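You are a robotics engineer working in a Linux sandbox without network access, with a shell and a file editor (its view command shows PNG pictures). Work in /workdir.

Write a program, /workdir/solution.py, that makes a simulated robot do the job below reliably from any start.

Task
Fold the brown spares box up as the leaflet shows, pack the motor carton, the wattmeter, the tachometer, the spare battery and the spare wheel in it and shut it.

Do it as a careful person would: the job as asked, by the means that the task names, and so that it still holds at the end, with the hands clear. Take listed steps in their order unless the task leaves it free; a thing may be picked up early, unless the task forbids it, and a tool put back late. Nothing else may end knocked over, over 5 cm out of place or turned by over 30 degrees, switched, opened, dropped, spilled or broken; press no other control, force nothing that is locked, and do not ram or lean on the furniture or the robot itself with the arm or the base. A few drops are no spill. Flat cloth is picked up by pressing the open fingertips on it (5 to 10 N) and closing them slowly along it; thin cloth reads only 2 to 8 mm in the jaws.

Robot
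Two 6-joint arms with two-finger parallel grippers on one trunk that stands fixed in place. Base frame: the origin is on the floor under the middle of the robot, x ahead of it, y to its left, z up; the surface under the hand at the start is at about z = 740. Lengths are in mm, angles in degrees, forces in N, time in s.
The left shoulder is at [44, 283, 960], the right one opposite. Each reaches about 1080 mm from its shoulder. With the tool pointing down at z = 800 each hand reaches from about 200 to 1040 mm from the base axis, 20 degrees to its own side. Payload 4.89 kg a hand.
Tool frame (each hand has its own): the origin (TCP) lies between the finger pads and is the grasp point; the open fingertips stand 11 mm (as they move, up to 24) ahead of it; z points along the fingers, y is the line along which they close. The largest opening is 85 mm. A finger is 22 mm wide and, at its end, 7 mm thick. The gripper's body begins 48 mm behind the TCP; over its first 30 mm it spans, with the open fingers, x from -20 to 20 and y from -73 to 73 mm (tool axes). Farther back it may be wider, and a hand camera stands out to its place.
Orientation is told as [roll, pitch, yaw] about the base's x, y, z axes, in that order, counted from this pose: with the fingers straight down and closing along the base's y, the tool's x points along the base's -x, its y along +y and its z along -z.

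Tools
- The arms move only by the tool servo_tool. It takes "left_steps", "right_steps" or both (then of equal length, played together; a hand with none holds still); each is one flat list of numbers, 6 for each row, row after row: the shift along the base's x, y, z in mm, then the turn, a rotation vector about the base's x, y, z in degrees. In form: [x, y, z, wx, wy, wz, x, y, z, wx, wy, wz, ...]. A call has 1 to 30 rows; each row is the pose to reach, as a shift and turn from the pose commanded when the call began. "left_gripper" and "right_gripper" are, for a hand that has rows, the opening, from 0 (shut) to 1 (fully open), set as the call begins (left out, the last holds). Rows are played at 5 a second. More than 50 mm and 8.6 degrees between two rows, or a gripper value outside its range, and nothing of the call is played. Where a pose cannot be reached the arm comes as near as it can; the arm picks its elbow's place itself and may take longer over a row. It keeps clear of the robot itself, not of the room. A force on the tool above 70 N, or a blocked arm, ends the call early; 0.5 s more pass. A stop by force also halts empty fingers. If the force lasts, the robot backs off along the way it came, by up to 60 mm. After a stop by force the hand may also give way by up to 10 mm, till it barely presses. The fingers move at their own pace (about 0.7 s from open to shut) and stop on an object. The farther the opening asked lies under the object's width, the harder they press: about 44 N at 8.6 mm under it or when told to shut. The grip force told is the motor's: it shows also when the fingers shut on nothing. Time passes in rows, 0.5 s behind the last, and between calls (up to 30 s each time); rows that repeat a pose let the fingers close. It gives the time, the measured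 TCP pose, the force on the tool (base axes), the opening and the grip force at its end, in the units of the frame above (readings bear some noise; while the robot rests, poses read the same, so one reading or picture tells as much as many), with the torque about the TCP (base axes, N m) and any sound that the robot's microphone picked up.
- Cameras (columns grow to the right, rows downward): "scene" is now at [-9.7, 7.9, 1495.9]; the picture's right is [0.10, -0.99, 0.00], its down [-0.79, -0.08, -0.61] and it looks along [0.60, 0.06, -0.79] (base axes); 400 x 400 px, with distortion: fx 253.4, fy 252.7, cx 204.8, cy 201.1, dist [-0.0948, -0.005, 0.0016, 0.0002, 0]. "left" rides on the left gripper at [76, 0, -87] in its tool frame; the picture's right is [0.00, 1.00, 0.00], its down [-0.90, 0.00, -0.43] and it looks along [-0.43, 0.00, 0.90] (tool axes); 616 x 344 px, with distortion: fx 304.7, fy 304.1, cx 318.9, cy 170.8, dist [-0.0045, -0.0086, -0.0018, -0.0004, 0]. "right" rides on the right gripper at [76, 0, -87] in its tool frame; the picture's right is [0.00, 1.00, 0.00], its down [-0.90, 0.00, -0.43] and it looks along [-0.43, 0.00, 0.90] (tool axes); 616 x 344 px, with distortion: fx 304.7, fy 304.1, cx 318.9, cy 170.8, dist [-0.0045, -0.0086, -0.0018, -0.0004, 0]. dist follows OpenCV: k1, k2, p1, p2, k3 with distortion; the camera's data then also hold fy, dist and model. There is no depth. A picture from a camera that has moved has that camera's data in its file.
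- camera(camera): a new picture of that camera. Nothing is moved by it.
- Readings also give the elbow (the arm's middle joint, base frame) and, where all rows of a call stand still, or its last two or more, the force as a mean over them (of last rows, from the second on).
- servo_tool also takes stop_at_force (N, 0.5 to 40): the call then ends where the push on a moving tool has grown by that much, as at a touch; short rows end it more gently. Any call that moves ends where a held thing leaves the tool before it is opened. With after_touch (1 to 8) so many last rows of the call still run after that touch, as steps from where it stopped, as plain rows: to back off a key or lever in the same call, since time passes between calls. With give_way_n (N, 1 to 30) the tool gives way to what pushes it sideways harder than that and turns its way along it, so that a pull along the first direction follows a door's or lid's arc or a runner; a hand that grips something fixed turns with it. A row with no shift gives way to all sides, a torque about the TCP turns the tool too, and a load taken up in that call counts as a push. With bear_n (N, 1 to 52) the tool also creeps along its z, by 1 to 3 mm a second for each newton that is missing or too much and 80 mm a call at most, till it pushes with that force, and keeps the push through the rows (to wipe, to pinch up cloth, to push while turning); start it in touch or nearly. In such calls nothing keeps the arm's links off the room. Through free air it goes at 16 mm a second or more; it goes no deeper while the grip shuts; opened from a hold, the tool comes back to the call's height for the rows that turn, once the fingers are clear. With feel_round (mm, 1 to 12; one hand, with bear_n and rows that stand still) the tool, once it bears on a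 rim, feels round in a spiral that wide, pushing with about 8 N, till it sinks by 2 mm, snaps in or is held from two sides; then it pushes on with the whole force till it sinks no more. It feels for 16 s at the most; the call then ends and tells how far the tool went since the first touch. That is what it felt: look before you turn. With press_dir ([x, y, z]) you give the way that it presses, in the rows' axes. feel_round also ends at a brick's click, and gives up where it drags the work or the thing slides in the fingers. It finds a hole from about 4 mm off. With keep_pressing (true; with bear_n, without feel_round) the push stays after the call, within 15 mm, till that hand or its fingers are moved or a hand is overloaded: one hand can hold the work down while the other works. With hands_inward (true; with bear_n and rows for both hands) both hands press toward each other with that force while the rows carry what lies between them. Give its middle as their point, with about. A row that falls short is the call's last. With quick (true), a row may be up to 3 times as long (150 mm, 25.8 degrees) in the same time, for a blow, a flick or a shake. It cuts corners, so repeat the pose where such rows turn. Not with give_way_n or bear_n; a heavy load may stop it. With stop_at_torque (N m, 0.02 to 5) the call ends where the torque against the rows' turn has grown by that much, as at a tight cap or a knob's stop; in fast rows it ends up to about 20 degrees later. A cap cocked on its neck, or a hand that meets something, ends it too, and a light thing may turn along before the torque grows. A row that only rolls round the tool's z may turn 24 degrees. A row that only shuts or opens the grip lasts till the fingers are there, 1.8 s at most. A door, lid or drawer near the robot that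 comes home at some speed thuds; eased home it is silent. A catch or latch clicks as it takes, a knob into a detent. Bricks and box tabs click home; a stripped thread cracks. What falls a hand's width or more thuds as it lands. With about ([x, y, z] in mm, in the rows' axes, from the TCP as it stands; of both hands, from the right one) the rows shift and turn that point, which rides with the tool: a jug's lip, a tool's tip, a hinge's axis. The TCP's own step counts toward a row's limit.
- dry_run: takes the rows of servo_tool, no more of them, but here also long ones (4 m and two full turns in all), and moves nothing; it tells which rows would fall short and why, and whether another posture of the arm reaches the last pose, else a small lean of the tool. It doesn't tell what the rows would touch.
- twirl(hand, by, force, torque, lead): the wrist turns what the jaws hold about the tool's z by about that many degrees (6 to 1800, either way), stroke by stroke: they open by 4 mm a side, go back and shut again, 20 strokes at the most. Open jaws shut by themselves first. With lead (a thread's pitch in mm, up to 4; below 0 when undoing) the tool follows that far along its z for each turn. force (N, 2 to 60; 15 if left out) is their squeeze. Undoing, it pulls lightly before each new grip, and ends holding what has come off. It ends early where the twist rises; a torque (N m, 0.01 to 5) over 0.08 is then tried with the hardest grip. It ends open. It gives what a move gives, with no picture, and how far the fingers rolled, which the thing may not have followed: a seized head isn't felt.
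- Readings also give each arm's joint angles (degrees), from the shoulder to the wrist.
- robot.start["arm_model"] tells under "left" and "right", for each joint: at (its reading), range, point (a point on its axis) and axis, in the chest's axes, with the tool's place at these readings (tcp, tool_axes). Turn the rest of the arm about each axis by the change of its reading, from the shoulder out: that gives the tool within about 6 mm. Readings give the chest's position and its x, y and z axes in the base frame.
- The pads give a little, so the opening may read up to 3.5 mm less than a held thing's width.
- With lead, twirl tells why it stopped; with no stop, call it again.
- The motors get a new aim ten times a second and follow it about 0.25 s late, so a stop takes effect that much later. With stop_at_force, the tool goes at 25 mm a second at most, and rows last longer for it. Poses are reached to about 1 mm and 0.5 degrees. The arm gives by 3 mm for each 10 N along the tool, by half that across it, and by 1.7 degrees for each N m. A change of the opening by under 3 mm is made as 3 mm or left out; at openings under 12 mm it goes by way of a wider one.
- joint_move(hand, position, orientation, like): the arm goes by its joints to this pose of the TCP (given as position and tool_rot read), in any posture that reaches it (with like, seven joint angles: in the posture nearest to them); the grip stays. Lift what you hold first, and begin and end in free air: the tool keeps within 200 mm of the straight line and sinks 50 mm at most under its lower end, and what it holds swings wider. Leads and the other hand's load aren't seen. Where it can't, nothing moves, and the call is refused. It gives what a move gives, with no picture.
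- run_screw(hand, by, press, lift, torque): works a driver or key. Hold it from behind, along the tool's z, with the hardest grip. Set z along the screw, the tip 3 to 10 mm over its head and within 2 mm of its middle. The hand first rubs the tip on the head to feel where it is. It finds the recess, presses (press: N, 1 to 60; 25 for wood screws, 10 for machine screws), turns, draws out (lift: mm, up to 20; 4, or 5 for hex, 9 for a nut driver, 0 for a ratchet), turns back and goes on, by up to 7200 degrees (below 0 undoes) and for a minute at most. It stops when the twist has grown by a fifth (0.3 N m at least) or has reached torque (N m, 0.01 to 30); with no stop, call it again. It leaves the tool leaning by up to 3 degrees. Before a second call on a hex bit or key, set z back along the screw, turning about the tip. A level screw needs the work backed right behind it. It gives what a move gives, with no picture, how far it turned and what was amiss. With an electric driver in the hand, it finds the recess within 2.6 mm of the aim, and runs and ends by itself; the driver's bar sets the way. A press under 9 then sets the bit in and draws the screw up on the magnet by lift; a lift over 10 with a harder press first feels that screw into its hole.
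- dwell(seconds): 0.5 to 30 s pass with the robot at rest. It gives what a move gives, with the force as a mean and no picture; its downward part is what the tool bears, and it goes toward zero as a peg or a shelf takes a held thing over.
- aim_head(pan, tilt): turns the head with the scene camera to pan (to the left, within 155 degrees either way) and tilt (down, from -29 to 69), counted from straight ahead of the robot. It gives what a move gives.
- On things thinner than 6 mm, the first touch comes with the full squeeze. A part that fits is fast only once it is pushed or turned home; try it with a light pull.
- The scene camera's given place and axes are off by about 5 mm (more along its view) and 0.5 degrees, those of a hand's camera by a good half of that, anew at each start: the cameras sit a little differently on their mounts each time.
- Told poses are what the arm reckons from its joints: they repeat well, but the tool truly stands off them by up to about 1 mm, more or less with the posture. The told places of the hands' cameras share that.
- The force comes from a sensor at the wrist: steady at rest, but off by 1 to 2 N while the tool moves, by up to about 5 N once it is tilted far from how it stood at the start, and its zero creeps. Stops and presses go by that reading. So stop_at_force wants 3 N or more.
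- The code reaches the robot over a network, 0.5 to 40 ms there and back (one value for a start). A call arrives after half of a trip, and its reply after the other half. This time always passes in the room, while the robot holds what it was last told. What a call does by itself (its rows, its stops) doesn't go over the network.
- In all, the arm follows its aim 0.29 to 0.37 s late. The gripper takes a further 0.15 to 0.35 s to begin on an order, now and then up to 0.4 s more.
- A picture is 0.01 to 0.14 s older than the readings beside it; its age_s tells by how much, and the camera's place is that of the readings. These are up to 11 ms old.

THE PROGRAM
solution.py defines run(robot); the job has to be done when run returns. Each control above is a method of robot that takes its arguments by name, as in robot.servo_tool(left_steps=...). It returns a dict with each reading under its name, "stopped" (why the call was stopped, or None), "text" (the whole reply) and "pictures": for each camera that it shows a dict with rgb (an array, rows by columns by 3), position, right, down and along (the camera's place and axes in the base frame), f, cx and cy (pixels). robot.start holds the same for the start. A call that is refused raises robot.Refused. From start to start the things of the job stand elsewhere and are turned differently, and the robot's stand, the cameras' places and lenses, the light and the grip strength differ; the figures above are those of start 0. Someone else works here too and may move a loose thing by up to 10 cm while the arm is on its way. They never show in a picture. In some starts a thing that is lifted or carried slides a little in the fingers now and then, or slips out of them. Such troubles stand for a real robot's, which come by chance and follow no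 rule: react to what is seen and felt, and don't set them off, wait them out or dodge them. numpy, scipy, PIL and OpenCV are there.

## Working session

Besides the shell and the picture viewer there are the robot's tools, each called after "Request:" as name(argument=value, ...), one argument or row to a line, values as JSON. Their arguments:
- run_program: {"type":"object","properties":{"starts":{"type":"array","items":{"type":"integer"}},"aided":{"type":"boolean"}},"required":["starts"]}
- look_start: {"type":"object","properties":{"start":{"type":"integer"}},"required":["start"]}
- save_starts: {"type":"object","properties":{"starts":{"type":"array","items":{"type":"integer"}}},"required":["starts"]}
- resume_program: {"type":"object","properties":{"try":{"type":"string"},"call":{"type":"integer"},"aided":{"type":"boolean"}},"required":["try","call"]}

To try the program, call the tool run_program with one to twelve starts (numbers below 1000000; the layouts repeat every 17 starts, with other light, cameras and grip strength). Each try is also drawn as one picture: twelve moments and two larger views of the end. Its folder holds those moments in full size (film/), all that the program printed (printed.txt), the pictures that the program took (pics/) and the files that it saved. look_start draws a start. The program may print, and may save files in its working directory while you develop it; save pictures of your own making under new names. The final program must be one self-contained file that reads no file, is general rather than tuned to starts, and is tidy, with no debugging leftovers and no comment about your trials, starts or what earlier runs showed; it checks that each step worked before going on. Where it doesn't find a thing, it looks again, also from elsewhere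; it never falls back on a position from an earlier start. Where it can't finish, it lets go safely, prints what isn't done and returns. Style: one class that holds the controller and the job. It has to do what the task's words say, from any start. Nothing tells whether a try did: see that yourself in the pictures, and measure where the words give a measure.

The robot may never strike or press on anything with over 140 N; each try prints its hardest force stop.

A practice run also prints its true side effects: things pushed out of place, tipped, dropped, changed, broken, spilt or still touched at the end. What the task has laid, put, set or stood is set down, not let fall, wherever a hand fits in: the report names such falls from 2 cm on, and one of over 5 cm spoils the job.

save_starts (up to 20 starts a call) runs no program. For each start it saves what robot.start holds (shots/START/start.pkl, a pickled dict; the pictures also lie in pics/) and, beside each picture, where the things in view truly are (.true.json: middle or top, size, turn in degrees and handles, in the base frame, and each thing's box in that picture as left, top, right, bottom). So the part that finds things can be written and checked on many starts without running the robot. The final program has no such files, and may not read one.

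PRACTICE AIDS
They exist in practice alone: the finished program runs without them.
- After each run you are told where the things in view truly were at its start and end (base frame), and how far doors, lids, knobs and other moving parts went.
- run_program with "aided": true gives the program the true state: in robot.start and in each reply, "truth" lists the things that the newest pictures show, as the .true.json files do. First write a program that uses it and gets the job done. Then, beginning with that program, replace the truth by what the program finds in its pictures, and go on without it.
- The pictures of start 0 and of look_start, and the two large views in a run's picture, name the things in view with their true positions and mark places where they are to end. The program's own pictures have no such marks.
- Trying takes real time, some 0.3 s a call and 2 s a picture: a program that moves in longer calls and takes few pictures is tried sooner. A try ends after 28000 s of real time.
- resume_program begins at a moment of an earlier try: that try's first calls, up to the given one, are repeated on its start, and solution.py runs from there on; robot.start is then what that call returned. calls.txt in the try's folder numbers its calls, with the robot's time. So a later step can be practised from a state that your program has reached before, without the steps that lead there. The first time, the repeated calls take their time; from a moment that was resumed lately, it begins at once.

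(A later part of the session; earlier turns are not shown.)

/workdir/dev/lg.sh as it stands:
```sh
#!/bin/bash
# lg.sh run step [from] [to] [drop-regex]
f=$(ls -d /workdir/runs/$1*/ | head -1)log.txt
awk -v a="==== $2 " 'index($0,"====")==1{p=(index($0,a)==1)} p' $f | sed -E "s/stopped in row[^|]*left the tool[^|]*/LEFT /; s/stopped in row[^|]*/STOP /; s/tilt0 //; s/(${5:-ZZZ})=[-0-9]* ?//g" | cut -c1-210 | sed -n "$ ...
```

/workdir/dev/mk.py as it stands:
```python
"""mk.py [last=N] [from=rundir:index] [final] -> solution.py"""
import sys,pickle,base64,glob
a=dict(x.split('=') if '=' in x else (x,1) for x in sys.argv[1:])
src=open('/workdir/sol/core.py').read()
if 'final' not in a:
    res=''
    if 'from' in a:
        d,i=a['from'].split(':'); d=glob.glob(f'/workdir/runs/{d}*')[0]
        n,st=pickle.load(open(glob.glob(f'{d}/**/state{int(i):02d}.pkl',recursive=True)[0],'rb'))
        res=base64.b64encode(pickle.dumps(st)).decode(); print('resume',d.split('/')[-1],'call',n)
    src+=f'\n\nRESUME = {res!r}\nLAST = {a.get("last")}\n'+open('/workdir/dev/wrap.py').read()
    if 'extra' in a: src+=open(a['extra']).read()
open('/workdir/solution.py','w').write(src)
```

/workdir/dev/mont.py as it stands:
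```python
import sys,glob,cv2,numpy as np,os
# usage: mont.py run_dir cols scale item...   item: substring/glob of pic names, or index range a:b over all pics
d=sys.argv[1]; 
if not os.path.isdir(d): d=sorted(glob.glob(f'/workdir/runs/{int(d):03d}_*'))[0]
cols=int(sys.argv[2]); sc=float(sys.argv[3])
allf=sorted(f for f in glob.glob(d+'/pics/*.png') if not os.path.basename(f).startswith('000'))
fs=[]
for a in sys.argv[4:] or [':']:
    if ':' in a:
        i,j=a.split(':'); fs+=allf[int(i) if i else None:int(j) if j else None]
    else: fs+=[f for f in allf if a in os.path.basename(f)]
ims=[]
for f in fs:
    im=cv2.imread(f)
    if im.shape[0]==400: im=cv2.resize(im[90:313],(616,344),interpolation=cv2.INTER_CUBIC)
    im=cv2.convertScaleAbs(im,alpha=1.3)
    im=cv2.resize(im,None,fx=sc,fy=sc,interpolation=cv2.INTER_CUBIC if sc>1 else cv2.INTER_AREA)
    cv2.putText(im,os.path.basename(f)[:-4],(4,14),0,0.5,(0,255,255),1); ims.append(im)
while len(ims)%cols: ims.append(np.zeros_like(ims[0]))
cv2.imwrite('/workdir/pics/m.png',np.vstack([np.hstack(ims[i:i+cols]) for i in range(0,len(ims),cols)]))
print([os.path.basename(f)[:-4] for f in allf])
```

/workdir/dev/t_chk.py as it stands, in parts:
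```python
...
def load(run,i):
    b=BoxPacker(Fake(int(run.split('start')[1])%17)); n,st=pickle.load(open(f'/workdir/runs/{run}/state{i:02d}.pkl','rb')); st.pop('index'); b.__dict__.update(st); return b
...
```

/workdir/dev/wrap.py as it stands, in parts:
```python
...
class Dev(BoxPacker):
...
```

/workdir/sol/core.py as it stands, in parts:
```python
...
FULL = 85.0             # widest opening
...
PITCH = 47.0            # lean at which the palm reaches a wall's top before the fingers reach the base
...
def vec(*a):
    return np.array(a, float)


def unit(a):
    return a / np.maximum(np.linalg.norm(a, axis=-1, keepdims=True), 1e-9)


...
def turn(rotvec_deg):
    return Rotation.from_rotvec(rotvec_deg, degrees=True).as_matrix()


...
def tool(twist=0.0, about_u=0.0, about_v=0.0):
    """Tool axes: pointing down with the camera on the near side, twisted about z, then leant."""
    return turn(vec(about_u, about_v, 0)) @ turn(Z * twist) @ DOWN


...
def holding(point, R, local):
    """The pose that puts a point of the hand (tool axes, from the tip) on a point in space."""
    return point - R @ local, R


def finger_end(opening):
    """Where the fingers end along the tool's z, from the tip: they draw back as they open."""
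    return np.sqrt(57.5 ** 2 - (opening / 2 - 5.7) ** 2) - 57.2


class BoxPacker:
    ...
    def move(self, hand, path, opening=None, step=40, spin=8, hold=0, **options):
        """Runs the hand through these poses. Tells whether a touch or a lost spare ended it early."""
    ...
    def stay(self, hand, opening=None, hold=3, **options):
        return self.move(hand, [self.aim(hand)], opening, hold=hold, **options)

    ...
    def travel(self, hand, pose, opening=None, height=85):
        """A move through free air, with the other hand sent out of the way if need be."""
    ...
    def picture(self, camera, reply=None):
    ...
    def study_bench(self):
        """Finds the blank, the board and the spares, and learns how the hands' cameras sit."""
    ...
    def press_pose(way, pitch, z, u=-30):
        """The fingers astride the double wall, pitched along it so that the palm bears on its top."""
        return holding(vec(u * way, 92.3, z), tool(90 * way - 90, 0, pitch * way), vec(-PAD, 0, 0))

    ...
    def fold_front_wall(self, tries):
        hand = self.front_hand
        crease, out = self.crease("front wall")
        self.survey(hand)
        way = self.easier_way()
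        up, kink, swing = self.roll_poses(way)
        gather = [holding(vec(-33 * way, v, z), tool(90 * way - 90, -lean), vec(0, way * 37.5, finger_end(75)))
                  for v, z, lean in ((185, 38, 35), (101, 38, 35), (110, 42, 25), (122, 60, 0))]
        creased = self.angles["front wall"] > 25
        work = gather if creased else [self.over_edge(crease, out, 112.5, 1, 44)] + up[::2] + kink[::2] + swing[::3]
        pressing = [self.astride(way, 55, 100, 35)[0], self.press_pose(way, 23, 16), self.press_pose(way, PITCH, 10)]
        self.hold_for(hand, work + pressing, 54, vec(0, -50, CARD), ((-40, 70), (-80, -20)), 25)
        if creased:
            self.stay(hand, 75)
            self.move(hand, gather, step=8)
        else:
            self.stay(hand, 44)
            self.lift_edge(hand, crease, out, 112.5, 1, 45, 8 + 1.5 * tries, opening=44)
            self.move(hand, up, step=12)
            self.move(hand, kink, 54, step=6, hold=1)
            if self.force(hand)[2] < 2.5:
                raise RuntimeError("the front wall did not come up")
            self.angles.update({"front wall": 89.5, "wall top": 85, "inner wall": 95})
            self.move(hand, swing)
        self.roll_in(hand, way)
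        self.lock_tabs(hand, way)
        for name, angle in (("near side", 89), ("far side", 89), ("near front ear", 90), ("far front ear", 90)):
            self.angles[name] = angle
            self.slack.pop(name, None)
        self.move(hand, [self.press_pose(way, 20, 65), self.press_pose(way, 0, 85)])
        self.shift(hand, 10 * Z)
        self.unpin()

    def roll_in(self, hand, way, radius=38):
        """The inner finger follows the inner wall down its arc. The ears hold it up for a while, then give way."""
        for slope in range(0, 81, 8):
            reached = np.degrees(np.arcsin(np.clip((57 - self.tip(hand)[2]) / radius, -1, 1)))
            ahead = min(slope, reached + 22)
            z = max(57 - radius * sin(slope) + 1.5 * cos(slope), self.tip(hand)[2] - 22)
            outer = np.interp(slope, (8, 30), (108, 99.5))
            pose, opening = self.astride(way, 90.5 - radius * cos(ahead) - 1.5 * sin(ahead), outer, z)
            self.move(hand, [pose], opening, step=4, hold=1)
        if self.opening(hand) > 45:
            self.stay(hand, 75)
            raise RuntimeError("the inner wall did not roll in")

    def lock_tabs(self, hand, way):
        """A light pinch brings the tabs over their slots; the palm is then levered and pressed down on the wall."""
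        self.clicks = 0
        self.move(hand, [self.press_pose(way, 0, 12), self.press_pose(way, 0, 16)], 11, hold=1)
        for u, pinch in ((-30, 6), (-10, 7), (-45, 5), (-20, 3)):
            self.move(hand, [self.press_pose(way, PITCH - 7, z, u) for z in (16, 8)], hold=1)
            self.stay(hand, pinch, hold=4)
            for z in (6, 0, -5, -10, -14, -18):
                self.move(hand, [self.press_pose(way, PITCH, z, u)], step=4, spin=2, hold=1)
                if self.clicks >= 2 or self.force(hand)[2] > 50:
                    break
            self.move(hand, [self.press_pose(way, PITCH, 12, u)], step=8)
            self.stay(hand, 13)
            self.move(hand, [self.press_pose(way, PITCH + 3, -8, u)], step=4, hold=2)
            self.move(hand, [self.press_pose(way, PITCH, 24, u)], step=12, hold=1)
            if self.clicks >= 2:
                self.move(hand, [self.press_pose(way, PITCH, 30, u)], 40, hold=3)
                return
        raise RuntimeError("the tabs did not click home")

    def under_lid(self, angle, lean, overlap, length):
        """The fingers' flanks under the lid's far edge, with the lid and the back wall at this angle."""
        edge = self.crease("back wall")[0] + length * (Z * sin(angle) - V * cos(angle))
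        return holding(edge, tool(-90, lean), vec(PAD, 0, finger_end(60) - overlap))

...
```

```bash
cd /workdir && python3 - <<'E'
s=open('sol/core.py').read()
a=s.index('    def lock_tabs(self'); b=s.index('    def under_lid(')
s=s[:a]+'''    def lock_tabs(self, hand, way):
        """A light pinch brings the tabs over their slots, the palm presses them in, and a loose grip seats them."""
        self.clicks = 0
        self.move(hand, [self.press_pose(way, 0, 12), self.press_pose(way, 0, 16)], 11, hold=1)
        for u, pinch in ((-30, 6), (-10, 7), (-45, 5), (-20, 3)):
            self.move(hand, [self.press_pose(way, PITCH - 7, z, u) for z in (16, 7)], hold=2)
            for opening, force in ((pinch, 46), (14.5, 36)):
                self.stay(hand, opening, hold=4)
                for z in range(2, -24, -5):
                    self.move(hand, [self.press_pose(way, PITCH, z, u)], step=4, spin=2, hold=1)
                    if self.force(hand)[2] > force:
                        break
                self.move(hand, [self.press_pose(way, PITCH, 8, u)], step=8)
            self.move(hand, [self.press_pose(way, PITCH, 24, u)], hold=1)
            if self.clicks >= 2:
                self.move(hand, [self.press_pose(way, PITCH, 30, u)], 40, hold=3)
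                return
        raise RuntimeError("the tabs did not click home")

'''+s[b:]
s=s.replace('''        gather = [holding(vec(-33 * way, v, z), tool(90 * way - 90, -lean), vec(0, way * 37.5, finger_end(75)))
                  for v, z, lean in ((185, 38, 35), (101, 38, 35), (110, 42, 25), (122, 60, 0))]
''','''        gather = [holding(vec(-33 * way, v, z), tool(90 * way - 90, -lean), vec(0, way * 27, finger_end(54)))
                  for v, z, lean in ((190, 30, 42), (125, 30, 42), (102, 36, 35), (100, 45, 0))]
''')
s=s.replace('''            self.stay(hand, 75)
            self.move(hand, gather, step=8)
''','''            self.move(hand, gather, step=8)
''')
s=s.replace("        self.roll_in(hand, way)\n","        self.roll_in(hand, way, 16 if creased else 0)\n")
s=s.replace("def roll_in(self, hand, way, radius=38):","def roll_in(self, hand, way, first_slope, radius=38):").replace("for slope in range(0, 81, 8):","for slope in range(first_slope, 81, 8):")
open('sol/core.py','w').write(s)
E
cat > dev/x_gather.py <<'E'
def run(robot):
    d = Dev(robot); d.place = vec(687.4, -136, 1.0)
    d.angles.update({"front wall": 89.5, "wall top": 85, "inner wall": 95})
    try:
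        d.fold_front_wall(1)
    except RuntimeError as e: print(e)
    d.log.close(); print(re.sub(r'tilt0 |L[BS]E?=\d+ |R[BS]E?=\d+ ','',open('log.txt').read()))
E
python3 dev/mk.py from=042_start2:6 extra=dev/x_gather.py
```

```text
resume 042_start2 call 102
```

Request:
resume_program(
  try="042_start2",
  call=170,
  aided=true,
)

```text
start 2: the program ran to its end; ended at 440 s after 40 calls; force stops 0; side effects: none; picture: runs/045_start2/film.png
truly, at the start (base frame, mm): brown spares box middle [735.0, -49.0, 756.0], turned -179.0 degrees; motor carton middle [818.0, 306.0, 766.0], turned -89.0 degrees; brown spares box inside top [735.0, -50.0, 758.0], turned -179.0 degrees; wattmeter middle [728.0, 304.0, 765.0], turned -89.0 degrees; tachometer middle [638.0, 303.0, 765.0], turned -89.0 degrees; spare battery middle [890.0, 234.0, 766.0], turned -61.0 degrees; spare wheel middle [650.0, 205.0, 763.0], turned -89.0 degrees; brown spares box right side middle [617.0, -51.0, 756.0], turned to 0.0 degrees (shut 90.0, open 0.0); brown spares box right back ear middle [619.0, -174.0, 756.0], turned to 0.0 degrees (shut 90.0, open 0.0); brown spares box right front ear middle [615.0, 71.0, 756.0], turned to -0.0 degrees (shut 90.0, open 0.0); packing board middle [731.0, -91.0, 747.0], turned -89.0 degrees; brown spares box back wall middle [737.0, -172.0, 756.0], turned to -0.0 degrees (shut 90.0, open 0.0); brown spares box right lid wing middle [632.0, -296.0, 756.0], turned to 0.0 degrees (shut 90.0, open 0.0); brown spares box front wall middle [733.0, 74.0, 756.0], turned to -0.0 degrees (shut 90.0, open 0.0); brown spares box lid middle [740.0, -290.0, 756.0], turned to 0.0 degrees (shut 90.0, open 0.0); brown spares box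 wall top middle [732.0, 104.0, 756.0], turned to -0.0 degrees (shut 90.0, open 0.0)
truly, at the end (base frame, mm): brown spares box middle [690.0, -136.0, 756.0], turned -178.0 degrees; motor carton middle [819.0, 306.0, 766.0], turned -89.0 degrees; brown spares box inside top [690.0, -138.0, 758.0], turned -178.0 degrees; spare battery middle [891.0, 233.0, 766.0], turned -61.0 degrees; spare wheel middle [651.0, 205.0, 763.0], turned -89.0 degrees; brown spares box wall top middle [687.0, -43.0, 810.0], turned to 87.6 degrees (shut 90.0, open 0.0); brown spares box left front ear middle [749.0, -40.0, 783.0], turned to 89.6 degrees (shut 90.0, open 0.0); brown spares box inner wall middle [687.0, -46.0, 784.0], turned to 91.7 degrees (shut 90.0, open 0.0); brown spares box front wall middle [686.0, -39.0, 783.0], turned to 89.5 degrees (shut 90.0, open 0.0); brown spares box right back ear middle [631.0, -235.0, 783.0], turned to 84.0 degrees (shut 90.0, open 0.0); brown spares box left back ear middle [757.0, -230.0, 783.0], turned to 83.1 degrees (shut 90.0, open 0.0); brown spares box back wall middle [695.0, -259.0, 757.0], turned to 0.2 degrees (shut 90.0, open 0.0); packing board middle [731.0, -91.0, 747.0], turned -89.0 degrees; brown spares box right side middle [598.0, -140.0, 783.0], turned to 89.1 degrees (shut 90.0, open 0.0); brown spares box left side middle [782.0, -133.0, 783.0], turned to 89.1 degrees (shut 90.0, open 0.0); brown spares box right front ear middle [624.0, -45.0, 783.0], turned to 89.6 degrees (shut 90.0, open 0.0)
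truly, parts that move: brown spares box right side turns from 90 (shut) to 0 (open) degrees: 0 at the start, 0 to 89.1 on the way, 89.1 at the end; brown spares box right back ear turns from 90 (shut) to 0 (open) degrees: 0 at the start, 0 to 84.1 on the way, 84 at the end; brown spares box right front ear turns from 90 (shut) to 0 (open) degrees: -0 at the start, -0 to 90 on the way, 89.6 at the end; brown spares box back wall turns from 90 (shut) to 0 (open) degrees: -0 at the start, -0 to 0.4 on the way, 0.2 at the end; brown spares box right lid wing turns from 90 (shut) to 0 (open) degrees: 0 at the start, 0 to 0 on the way, -0 at the end; brown spares box front wall turns from 90 (shut) to 0 (open) degrees: -0 at the start, -0 to 90.5 on the way, 89.5 at the end; brown spares box lid turns from 90 (shut) to 0 (open) degrees: 0 at the start, -0.3 to 0 on the way, -0.3 at the end; brown spares box wall top turns from 90 (shut) to 0 (open) degrees: -0 at the start, -0 to 87.8 on the way, 87.6 at the end
     L tip[37.8 92.4 13.5] F[-0.4 -3.1 -2.1] o9.1 | err[ 0.8  1.4 -0.7] FW=90 IW=116 LFE=90 RFE=90 WT=64
 23 414.3 lock_tabs      L tip[37.8 92.7 13.7] F[11.1 -6.4  9. ] o9.1 | err[ 0.8  1.4 -0.7] FW=90 IW=114 LFE=90 RFE=90 WT=66
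 24 415.6 lock_tabs      L tip[37.6 92.8 13.6] F[10.1 -2.9 18.3] o9.1 | err[ 0.8  0.4 -0.7] FW=90 IW=113 LFE=90 RFE=90 WT=67
 25 416.9 lock_tabs      L tip[37.5 92.8 13.1] F[10.  -1.9 27.1] o9.1 | err[ 1.8  0.4 -0.7] FW=90 IW=107 LFE=90 RFE=90 WT=73
 26 418.2 lock_tabs      L tip[37.5 93.  12.4] F[ 9.4 -1.1 35.4] o9.5 heard: click, click | err[ 1.8  0.4 -0.7] FW=90 IW=100 LFE=90 RFE=90 WT=80
 27 419.5 lock_tabs      L tip[37.4 93.  12.2] F[ 9.5 -0.2 45.5] o9.5 | err[ 1.8  0.4 -0.7] FW=90 IW=99 LFE=90 RFE=90 WT=82
 28 421.5 lock_tabs      L tip[37.2 92.8 11.5] F[ 2.5  3.2 44.2] o9.5 | err[ 1.8  1.4 -0.7] FW=90 IW=95 LFE=90 RFE=90 WT=86
 29 423.0 lock_tabs      L tip[36.  93.4 12.3] F[ 5.8 -4.2 -2. ] o9.5 | err[ 1.8  0.4 -0.7] FW=90 IW=95 LFE=90 RFE=90 WT=86
 30 425.1 lock_tabs      L tip[37.8 92.5 18.9] F[ 4.3 -0.5  5.7] o14.4 | err[ 1.8  0.4 -0.7] FW=90 IW=95 LFE=90 RFE=90 WT=84
 31 426.4 lock_tabs      L tip[37.  92.6 16.1] F[ 4.6 -0.7 13.5] o14.4 | err[ 1.8  0.4 -0.7] FW=90 IW=95 LFE=90 RFE=90 WT=84
 32 427.7 lock_tabs      L tip[36.3 92.7 13.8] F[ 5.1 -0.9 19.6] o14.4 | err[ 1.8  0.4 -0.7] FW=90 IW=95 LFE=90 RFE=90 WT=84
 33 429.0 lock_tabs      L tip[35.6 92.7 12.3] F[ 4.2 -2.  26.7] o14.4 | err[ 1.8  0.4 -0.7] FW=90 IW=95 LFE=90 RFE=90 WT=85
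 34 430.3 lock_tabs      L tip[34.9 92.3 11. ] F[ 6.1 -2.4 35.3] o14.4 | err[ 1.8  0.4 -0.7] FW=90 IW=94 LFE=90 RFE=90 WT=86
 35 431.6 lock_tabs      L tip[34.9 92.1 10.8] F[ 2.8 -1.1 40.7] o14.1 | err[ 1.8  0.4 -0.7] FW=90 IW=93 LFE=90 RFE=90 WT=88
 36 433.1 lock_tabs      L tip[37.4 92.9 18.5] F[ 4.2 -2.3  5.8] o14.4 | err[ 1.8  0.4 -0.7] FW=90 IW=92 LFE=90 RFE=90 WT=88
 37 434.2 lock_tabs      L tip[37.  93.3 31.3] F[ 1.1 -0.7 -3.2] o14.4 | err[ 1.8  0.4 -0.7] FW=90 IW=92 LFE=90 RFE=90 WT=88
 38 435.7 lock_tabs      L tip[36.9 92.9 37.6] F[ 0.9 -0.8 -3.2] o40.3 | err[ 1.8  0.4 -0.7] FW=90 IW=92 LFE=90 RFE=90 WT=88
 39 437.8 fold_front_wal L tip[40.3 93.6 84.2] F[-0.1 -0.4 -0.3] o40.3 | err[ 1.8  0.4 -0.7] FW=90 IW=92 LFE=90 RFE=90 WT=88
 40 438.9 fold_front_wal L tip[40.8 93.3 94.3] F[ 0.3 -0.2 -0.3] o40.3 | err[ 1.8  0.4 -0.7] FW=90 IW=92 LFE=90 RFE=90 WT=88
 41 440.4 unpin          R tip[ -2.5 -50.8  86.2] F[ 0.7 -2.3 -1.2] o0.0 | err[ 1.8  0.4 -0.7] FW=90 IW=92 LFE=90 RFE=90 WT=88
```

```bash
cd /workdir && ls runs/042_start14 runs/042_start14/film; dev/lg.sh 042_start14 18 1 60 'LBE|LFE|RBE|RFE|LS|RS|FW|IW|WT|LLW|RLW|BW|L|F' | cut -c1-250; python3 - <<'E'
from PIL import Image
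im=Image.open('/workdir/runs/043_start14/pics/000_scene.png'); print(im.size)
import glob
print(glob.glob('/workdir/shots/14/**/*',recursive=True))
im=Image.open('/workdir/shots/14/pics/000_scene.png').resize((1000,1000),Image.LANCZOS); im.save('/workdir/pics/m.png')
E
```

```text
runs/042_start14:
calls.txt
film
film.png
log.txt
pics
printed.txt
solution.py
state00.pkl
state01.pkl
state02.pkl
state03.pkl
state04.pkl
state05.pkl
state06.pkl
state07.pkl
state08.pkl
state09.pkl
state10.pkl
state11.pkl
state12.pkl
state13.pkl
state14.pkl
state15.pkl
state16.pkl
state17.pkl
state18.pkl

runs/042_start14/film:
00_0s.png
01_30s.png
02_58s.png
03_96s.png
04_126s.png
05_166s.png
06_210s.png
07_263s.png
08_328s.png
09_463s.png
10_578s.png
11_684s.png
==== 18 pack the spare battery (call 285)
286 659.5 hover_over     L tip[188.2 244.9  84.9] F[ 0.5 -0.5 -0.3] o85.1 | err[-0.3  0.9 -0.1] L
287 PIC left
    SPARES batt[180.3 252.8]e[-0.1 -3.4 -0.8]
288 661.9 pick_spare     L tip[180.1 252.5  80.5] F[ 1.4 -0.  -0.4] o54.3 | err[-0.3  0.9 -0.1] L
289 664.3 pick_spare     L tip[175.  237.9  48.5] F[ 0.7  0.1 -0.7] o54.3 the left forearm leant on something, up to 56 N STOP | err[-0.3  0.9 -0.1] L
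!!!! RuntimeError('the left hand was STOP 
290 665.6 withdraw       L tip[175.  237.5 110.3] F[ 1.1 -0.3 -0.9] o54.3 | err[-0.3  0.9 -0.1] L
291 667.0 withdraw       R tip[  -1.6 -384.7  110. ] F[-2.   1.6  0.2] o59.9 | err[-0.3  0.9 -0.1] L
292 669.3 hover_over     L tip[179.8 252.7  84.9] F[ 0.6 -0.5 -0.3] o85.1 | err[-0.3  0.9 -0.1] L
293 PIC left
    SPARES batt[180.5 252.9]e[ 0.  -3.3 -0.3]
294 671.7 pick_spare     L tip[180.8 252.9  79.5] F[ 1. -0.  0.] o54.3 | err[-0.3  0.9 -0.1] L
295 674.1 pick_spare     L tip[175.3 236.8  46.9] F[ 0.8  0.8 -1.2] o54.3 the left forearm leant on something, up to 68 N STOP | err[-0.3  0.9 -0.1] L
!!!! RuntimeError('the left hand was STOP 
296 675.4 withdraw       L tip[175.2 236.6 109.8] F[ 0.5  0.1 -0.8] o54.3 | err[-0.3  0.9 -0.1] L
297 677.5 hover_over     L tip[180.5 253.3  85. ] F[ 0.7 -0.2  0.2] o85.1 | err[-0.3  0.9 -0.1] L
298 PIC left
    SPARES batt[180.7 252.7]e[ 0.2 -3.5 -0.3]
299 679.9 pick_spare     L tip[180.8 252.5  80. ] F[ 0.7 -0.2  0.1] o54.3 | err[-0.3  0.9 -0.1] L
300 682.3 pick_spare     L tip[175.  236.6  47. ] F[ 0.6  0.3 -0.8] o54.3 the left forearm leant on something, up to 68 N STOP | err[-0.3  0.9 -0.1] L
!!!! RuntimeError('the left hand was STOP 
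301 683.6 withdraw       L tip[175.3 236.1 109.9] F[ 0.7 -0.  -1.3] o54.3 | err[-0.3  0.9 -0.1] L
(400, 400)
['/workdir/shots/14/start.pkl', '/workdir/shots/14/pics', '/workdir/shots/14/pics/000_scene.png', '/workdir/shots/14/pics/000_left.json', '/workdir/shots/14/pics/000_left.png', '/workdir/shots/14/pics/000_scene.json', '/workdir/shots/14/pics/000_scene.true.json', '/workdir/shots/14/pics/000_right.true.json', '/workdir/shots/14/pics/000_right.png', '/workdir/shots/14/pics/000_left.true.json', '/workdir/shots/14/pics/000_right.json']
```

View /workdir/runs/042_start14/film.png

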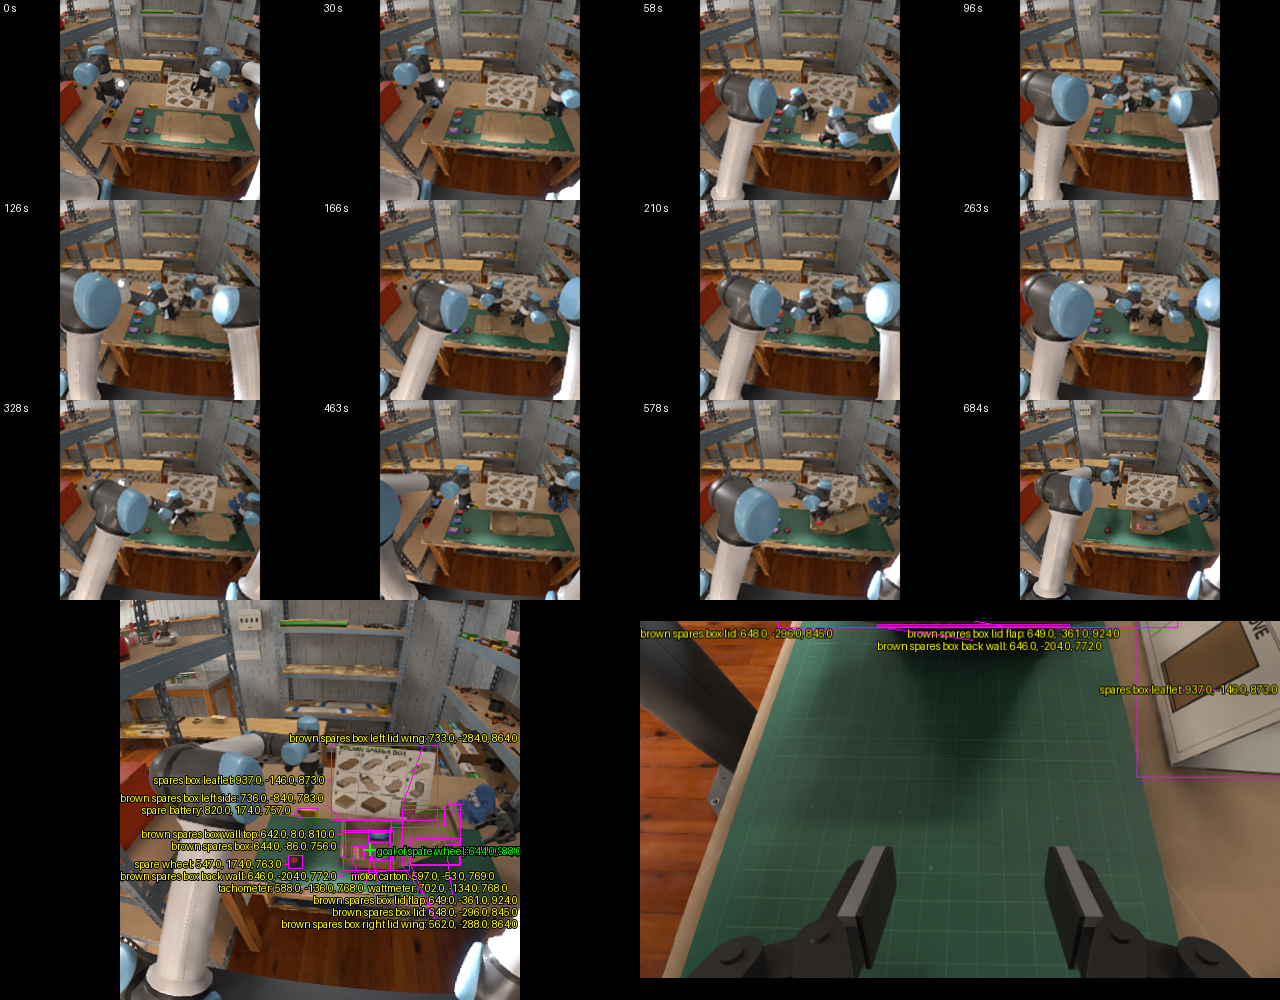

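```bash
cd /workdir && python3 - <<'E'
from PIL import Image
ims=[]
for n in (14,0,5,13,3,9):
    im=Image.open(f'shots/{n}/pics/000_scene.png').convert('RGB').crop((0,100,200,320)).resize((500,550),Image.LANCZOS); ims.append(im)
M=Image.new('RGB',(1500,1100))
for i,im in enumerate(ims): M.paste(im,(i%3*500,i//3*550))
M.save('pics/m.png')
E
```

```text
(no output)
```

View /workdir/pics/m.png

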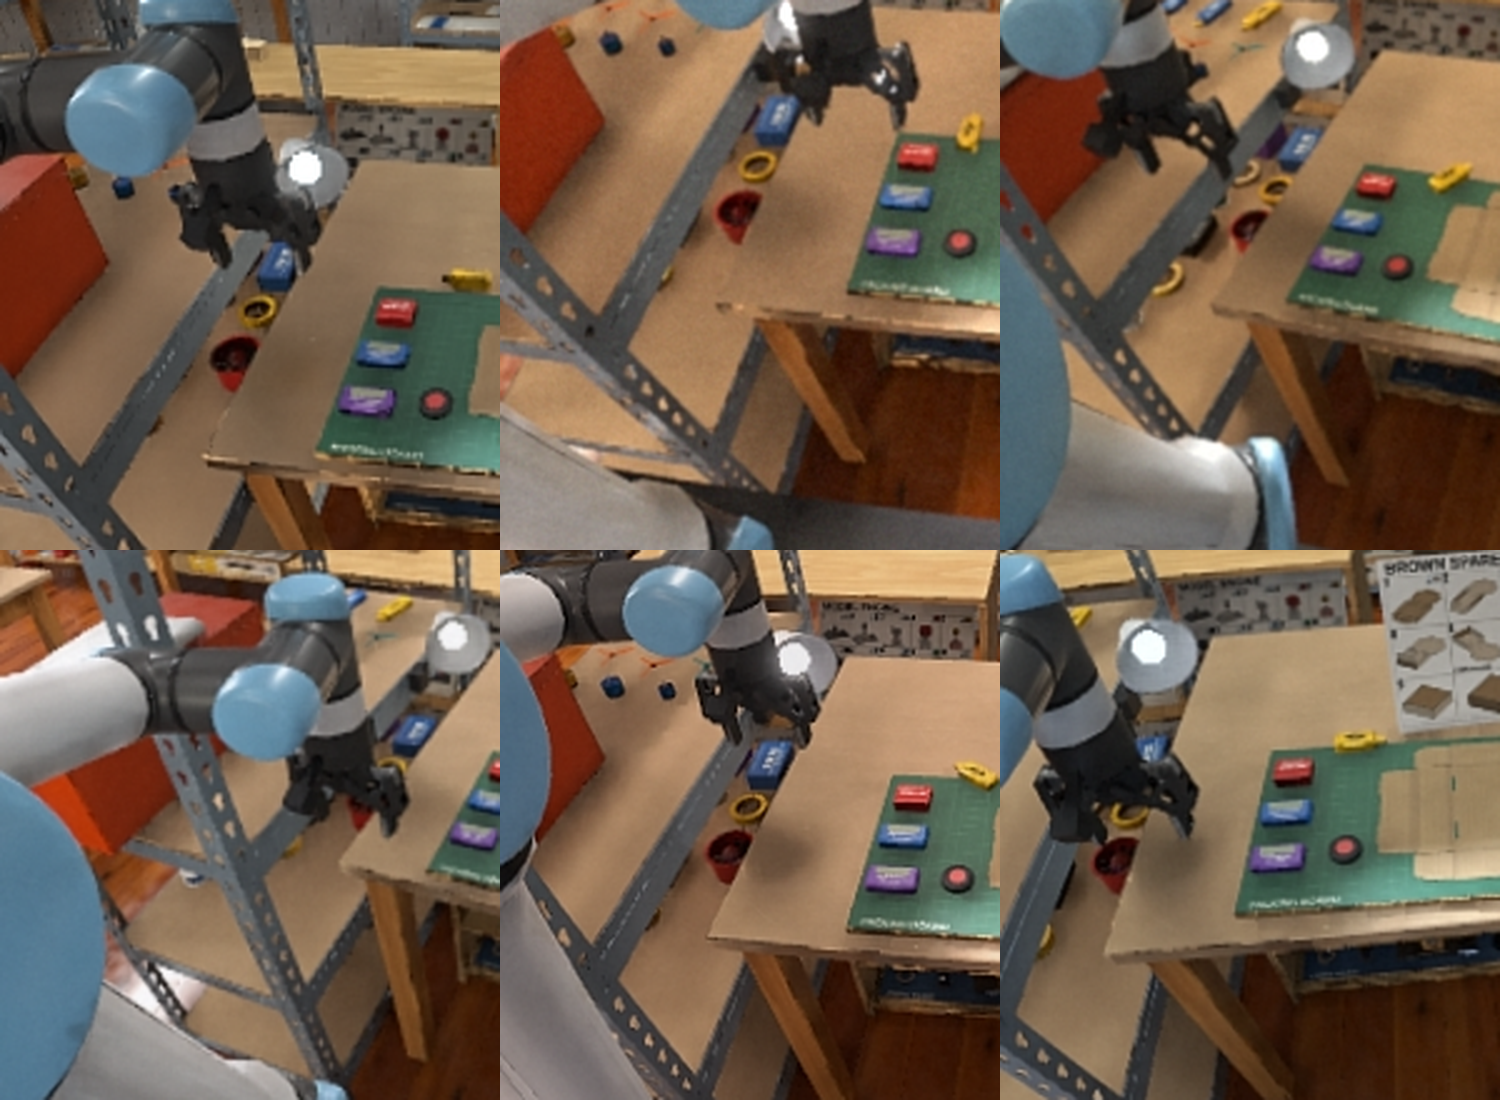

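```bash
cd /workdir && cat > dev/t_lamp.py <<'E'
import pickle,json,numpy as np,cv2,sys
sys.path.insert(0,'/workdir/sol')
from core import *
np.set_printoptions(precision=0,suppress=True)
A=[];b=[];rays=[]
for n in range(17):
    st=pickle.load(open(f'/workdir/shots/{n}/start.pkl','rb')); p=st['pictures']['scene']
    T=json.load(open(f'/workdir/shots/{n}/pics/000_scene.true.json'))
    T=T if isinstance(T,list) else T.get('things',T)
    t={x['name']:x for x in T}
    box=t['brown spares box']; c=np.array(box['centre'],float); yaw=box['yaw']+180
    rgb=p['rgb'].astype(int); m=(rgb.min(2)>225).astype(np.uint8)
    k,lab,stats,cen=cv2.connectedComponentsWithStats(m)
    lens=np.array([[p['f'],0,p['cx']],[0,p['fy'],p['cy']],[0,0,1]])
    for i in range(1,k):
        w,h,a=stats[i,2:5]
        if 70<a<220 and abs(w-h)<4 and a>0.65*w*h:
            f=cv2.undistortPoints(cen[i].reshape(1,1,2),lens,np.array(p['dist'],float))[0,0]
            d=unit(np.column_stack([p['right'],p['down'],p['along']])@np.r_[f,1])
            R=turn(Z*yaw); e=(np.array(p['position'])-np.r_[c[:2],755])@R; d=d@R
            print(n,cen[i],a,e,np.round(d*100)); rays.append((e,d))
P=[np.eye(3)-np.outer(d,d) for e,d in rays]
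x=np.linalg.solve(sum(P),sum(p@e for p,(e,d) in zip(P,rays))); print(x,[np.linalg.norm(p@(x-e)).round() for p,(e,d) in zip(P,rays)])
E
python3 dev/t_lamp.py; grep -E "^28[6-9]" runs/042_start14/calls.txt; ls runs/042_start14/pics | tail -5
```

```text
1 [271. 168.] 72 [-639.   98.  761.] [ 82. -28. -50.]
1 [ 81. 182.] 128 [-639.   98.  761.] [ 76.  42. -50.]
2 [130. 156.] 114 [-731.   75.  760.] [ 80.  38. -46.]
3 [117. 143.] 104 [-685.  143.  754.] [ 80.  37. -47.]
5 [125. 118.] 109 [-683.  -41.  748.] [ 76.  46. -46.]
6 [124. 126.] 90 [-738.  -12.  752.] [ 78.  43. -45.]
7 [125. 183.] 72 [-738.  124.  768.] [ 80.  37. -48.]
9 [ 59. 138.] 130 [-693.   73.  748.] [ 77.  43. -47.]
10 [134.  65.] 149 [-654.  123.  733.] [ 79.  38. -48.]
11 [174. 168.] 101 [-744.   48.  765.] [ 80.  38. -47.]
12 [ 73. 157.] 103 [-684.  109.  754.] [ 79.  37. -48.]
13 [181. 134.] 76 [-787.   61.  756.] [ 82.  35. -45.]
14 [122. 167.] 122 [-626.   91.  760.] [ 77.  40. -50.]
15 [109. 143.] 126 [-689.  116.  754.] [ 79.  38. -48.]
15 [331. 393.] 196 [-689.  116.  754.] [ 13. -38. -92.]
16 [140. 125.] 117 [-721.   33.  751.] [ 79.  41. -46.]
[-653.   99.  728.] [np.float64(36.0), np.float64(35.0), np.float64(14.0), np.float64(57.0), np.float64(108.0), np.float64(67.0), np.float64(58.0), np.float64(6.0), np.float64(24.0), np.float64(18.0), np.float64(25.0), np.float64(40.0), np.float64(42.0), np.float64(33.0), np.float64(32.0), np.float64(35.0)]
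286 659.6 s camera
287 661.9 s servo_tool
288 664.3 s servo_tool
289 665.6 s servo_tool
332_left.png
338_left.json
338_left.png
344_left.json
344_left.png
```

```bash
cd /workdir && sed -i 's/if 70<a<220/if cen[i][0]<200 and 70<a<220/' dev/t_lamp.py && python3 dev/t_lamp.py | tail -1 | sed 's/np.float64//g'; python3 dev/mont.py runs/042_start14 2 1 -4: 2>&1 | tail -1; ls runs/042_start14/pics/*.png | tail -8; python3 - <<'E'
from PIL import Image
a=Image.open('/workdir/runs/042_start14/film/11_684s.png'); print(a.size)
a=a.convert('RGB').resize((900,900*a.size[1]//a.size[0]),Image.LANCZOS); a.save('/workdir/pics/m.png')
E
```

```text
[189. 521. 223.] [(33.0), (14.0), (28.0), (33.0), (19.0), (26.0), (37.0), (6.0), (30.0), (1.0), (37.0), (9.0), (12.0), (16.0)]
['002_right', '005_right', '007_right', '010_right', '012_right', '020_left', '023_left', '025_left', '028_left', '030_right', '036_right', '053_right', '055_right', '060_right', '076_right', '080_left', '085_left', '098_left', '100_right', '105_right', '118_right', '122_left', '127_left', '170_right', '175_right', '183_right', '196_right', '200_right', '213_right', '217_right', '221_right', '236_right', '238_right', '242_right', '256_right', '259_right', '263_right', '273_right', '278_left', '280_left', '287_left', '294_left', '296_left', '302_left', '310_left', '312_left', '318_left', '326_left', '332_left', '338_left', '344_left']
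runs/042_start14/pics/302_left.png
runs/042_start14/pics/310_left.png
runs/042_start14/pics/312_left.png
runs/042_start14/pics/318_left.png
runs/042_start14/pics/326_left.png
runs/042_start14/pics/332_left.png
runs/042_start14/pics/338_left.png
runs/042_start14/pics/344_left.png
(640, 400)
```

View /workdir/pics/m.png

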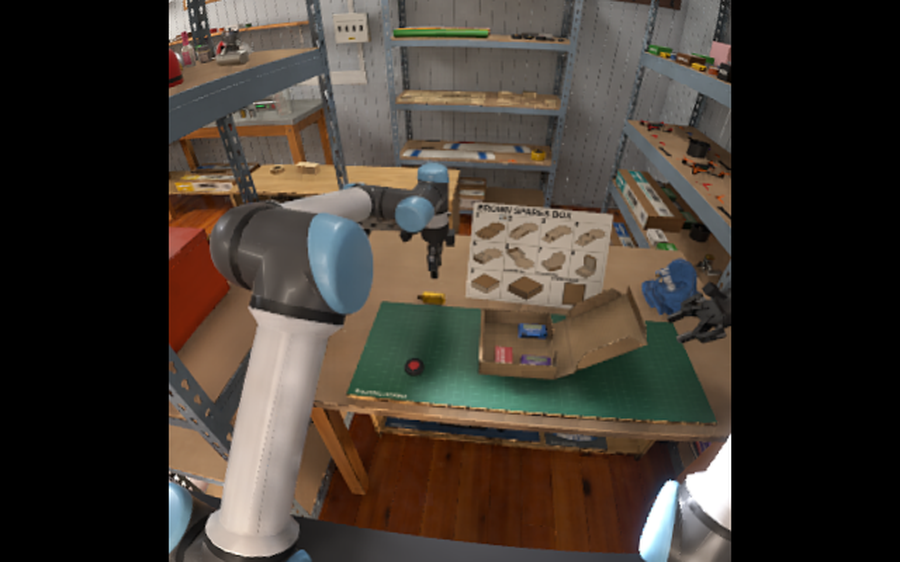

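```bash
cd /workdir && cat > dev/x_lamp.py <<'E'
def run(robot):
    d = Dev(robot); d.study_bench()
    d.travel('left', (vec(-100, 150, 200), tool(0)), FULL)
    out = [d.picture('scene')]
    for tip, look in ((vec(-120, 150, 200), vec(300, 330, 0)), (vec(60, 150, 200), vec(100, 330, 0)), (vec(-120, 330, 180), vec(300, 170, 0))):
        az = np.degrees(np.arctan2(look[1], look[0])); ax = turn(Z * az) @ V
        d.travel('left', (tip, tool(az, *(-50 * ax)[:2])), FULL)
        out.append(d.picture('left'))
    pickle.dump((d.place, d.board, d.mount, [{k: v for k, v in p.items() if k not in ('red', 'hsv', 'green', 'card')} for p in out]), open('lamp.pkl', 'wb'))
    d.travel('left', (vec(-100, 150, 200), tool(0)), FULL)
E
python3 dev/mk.py extra=dev/x_lamp.py
```

```text
(no output)
```

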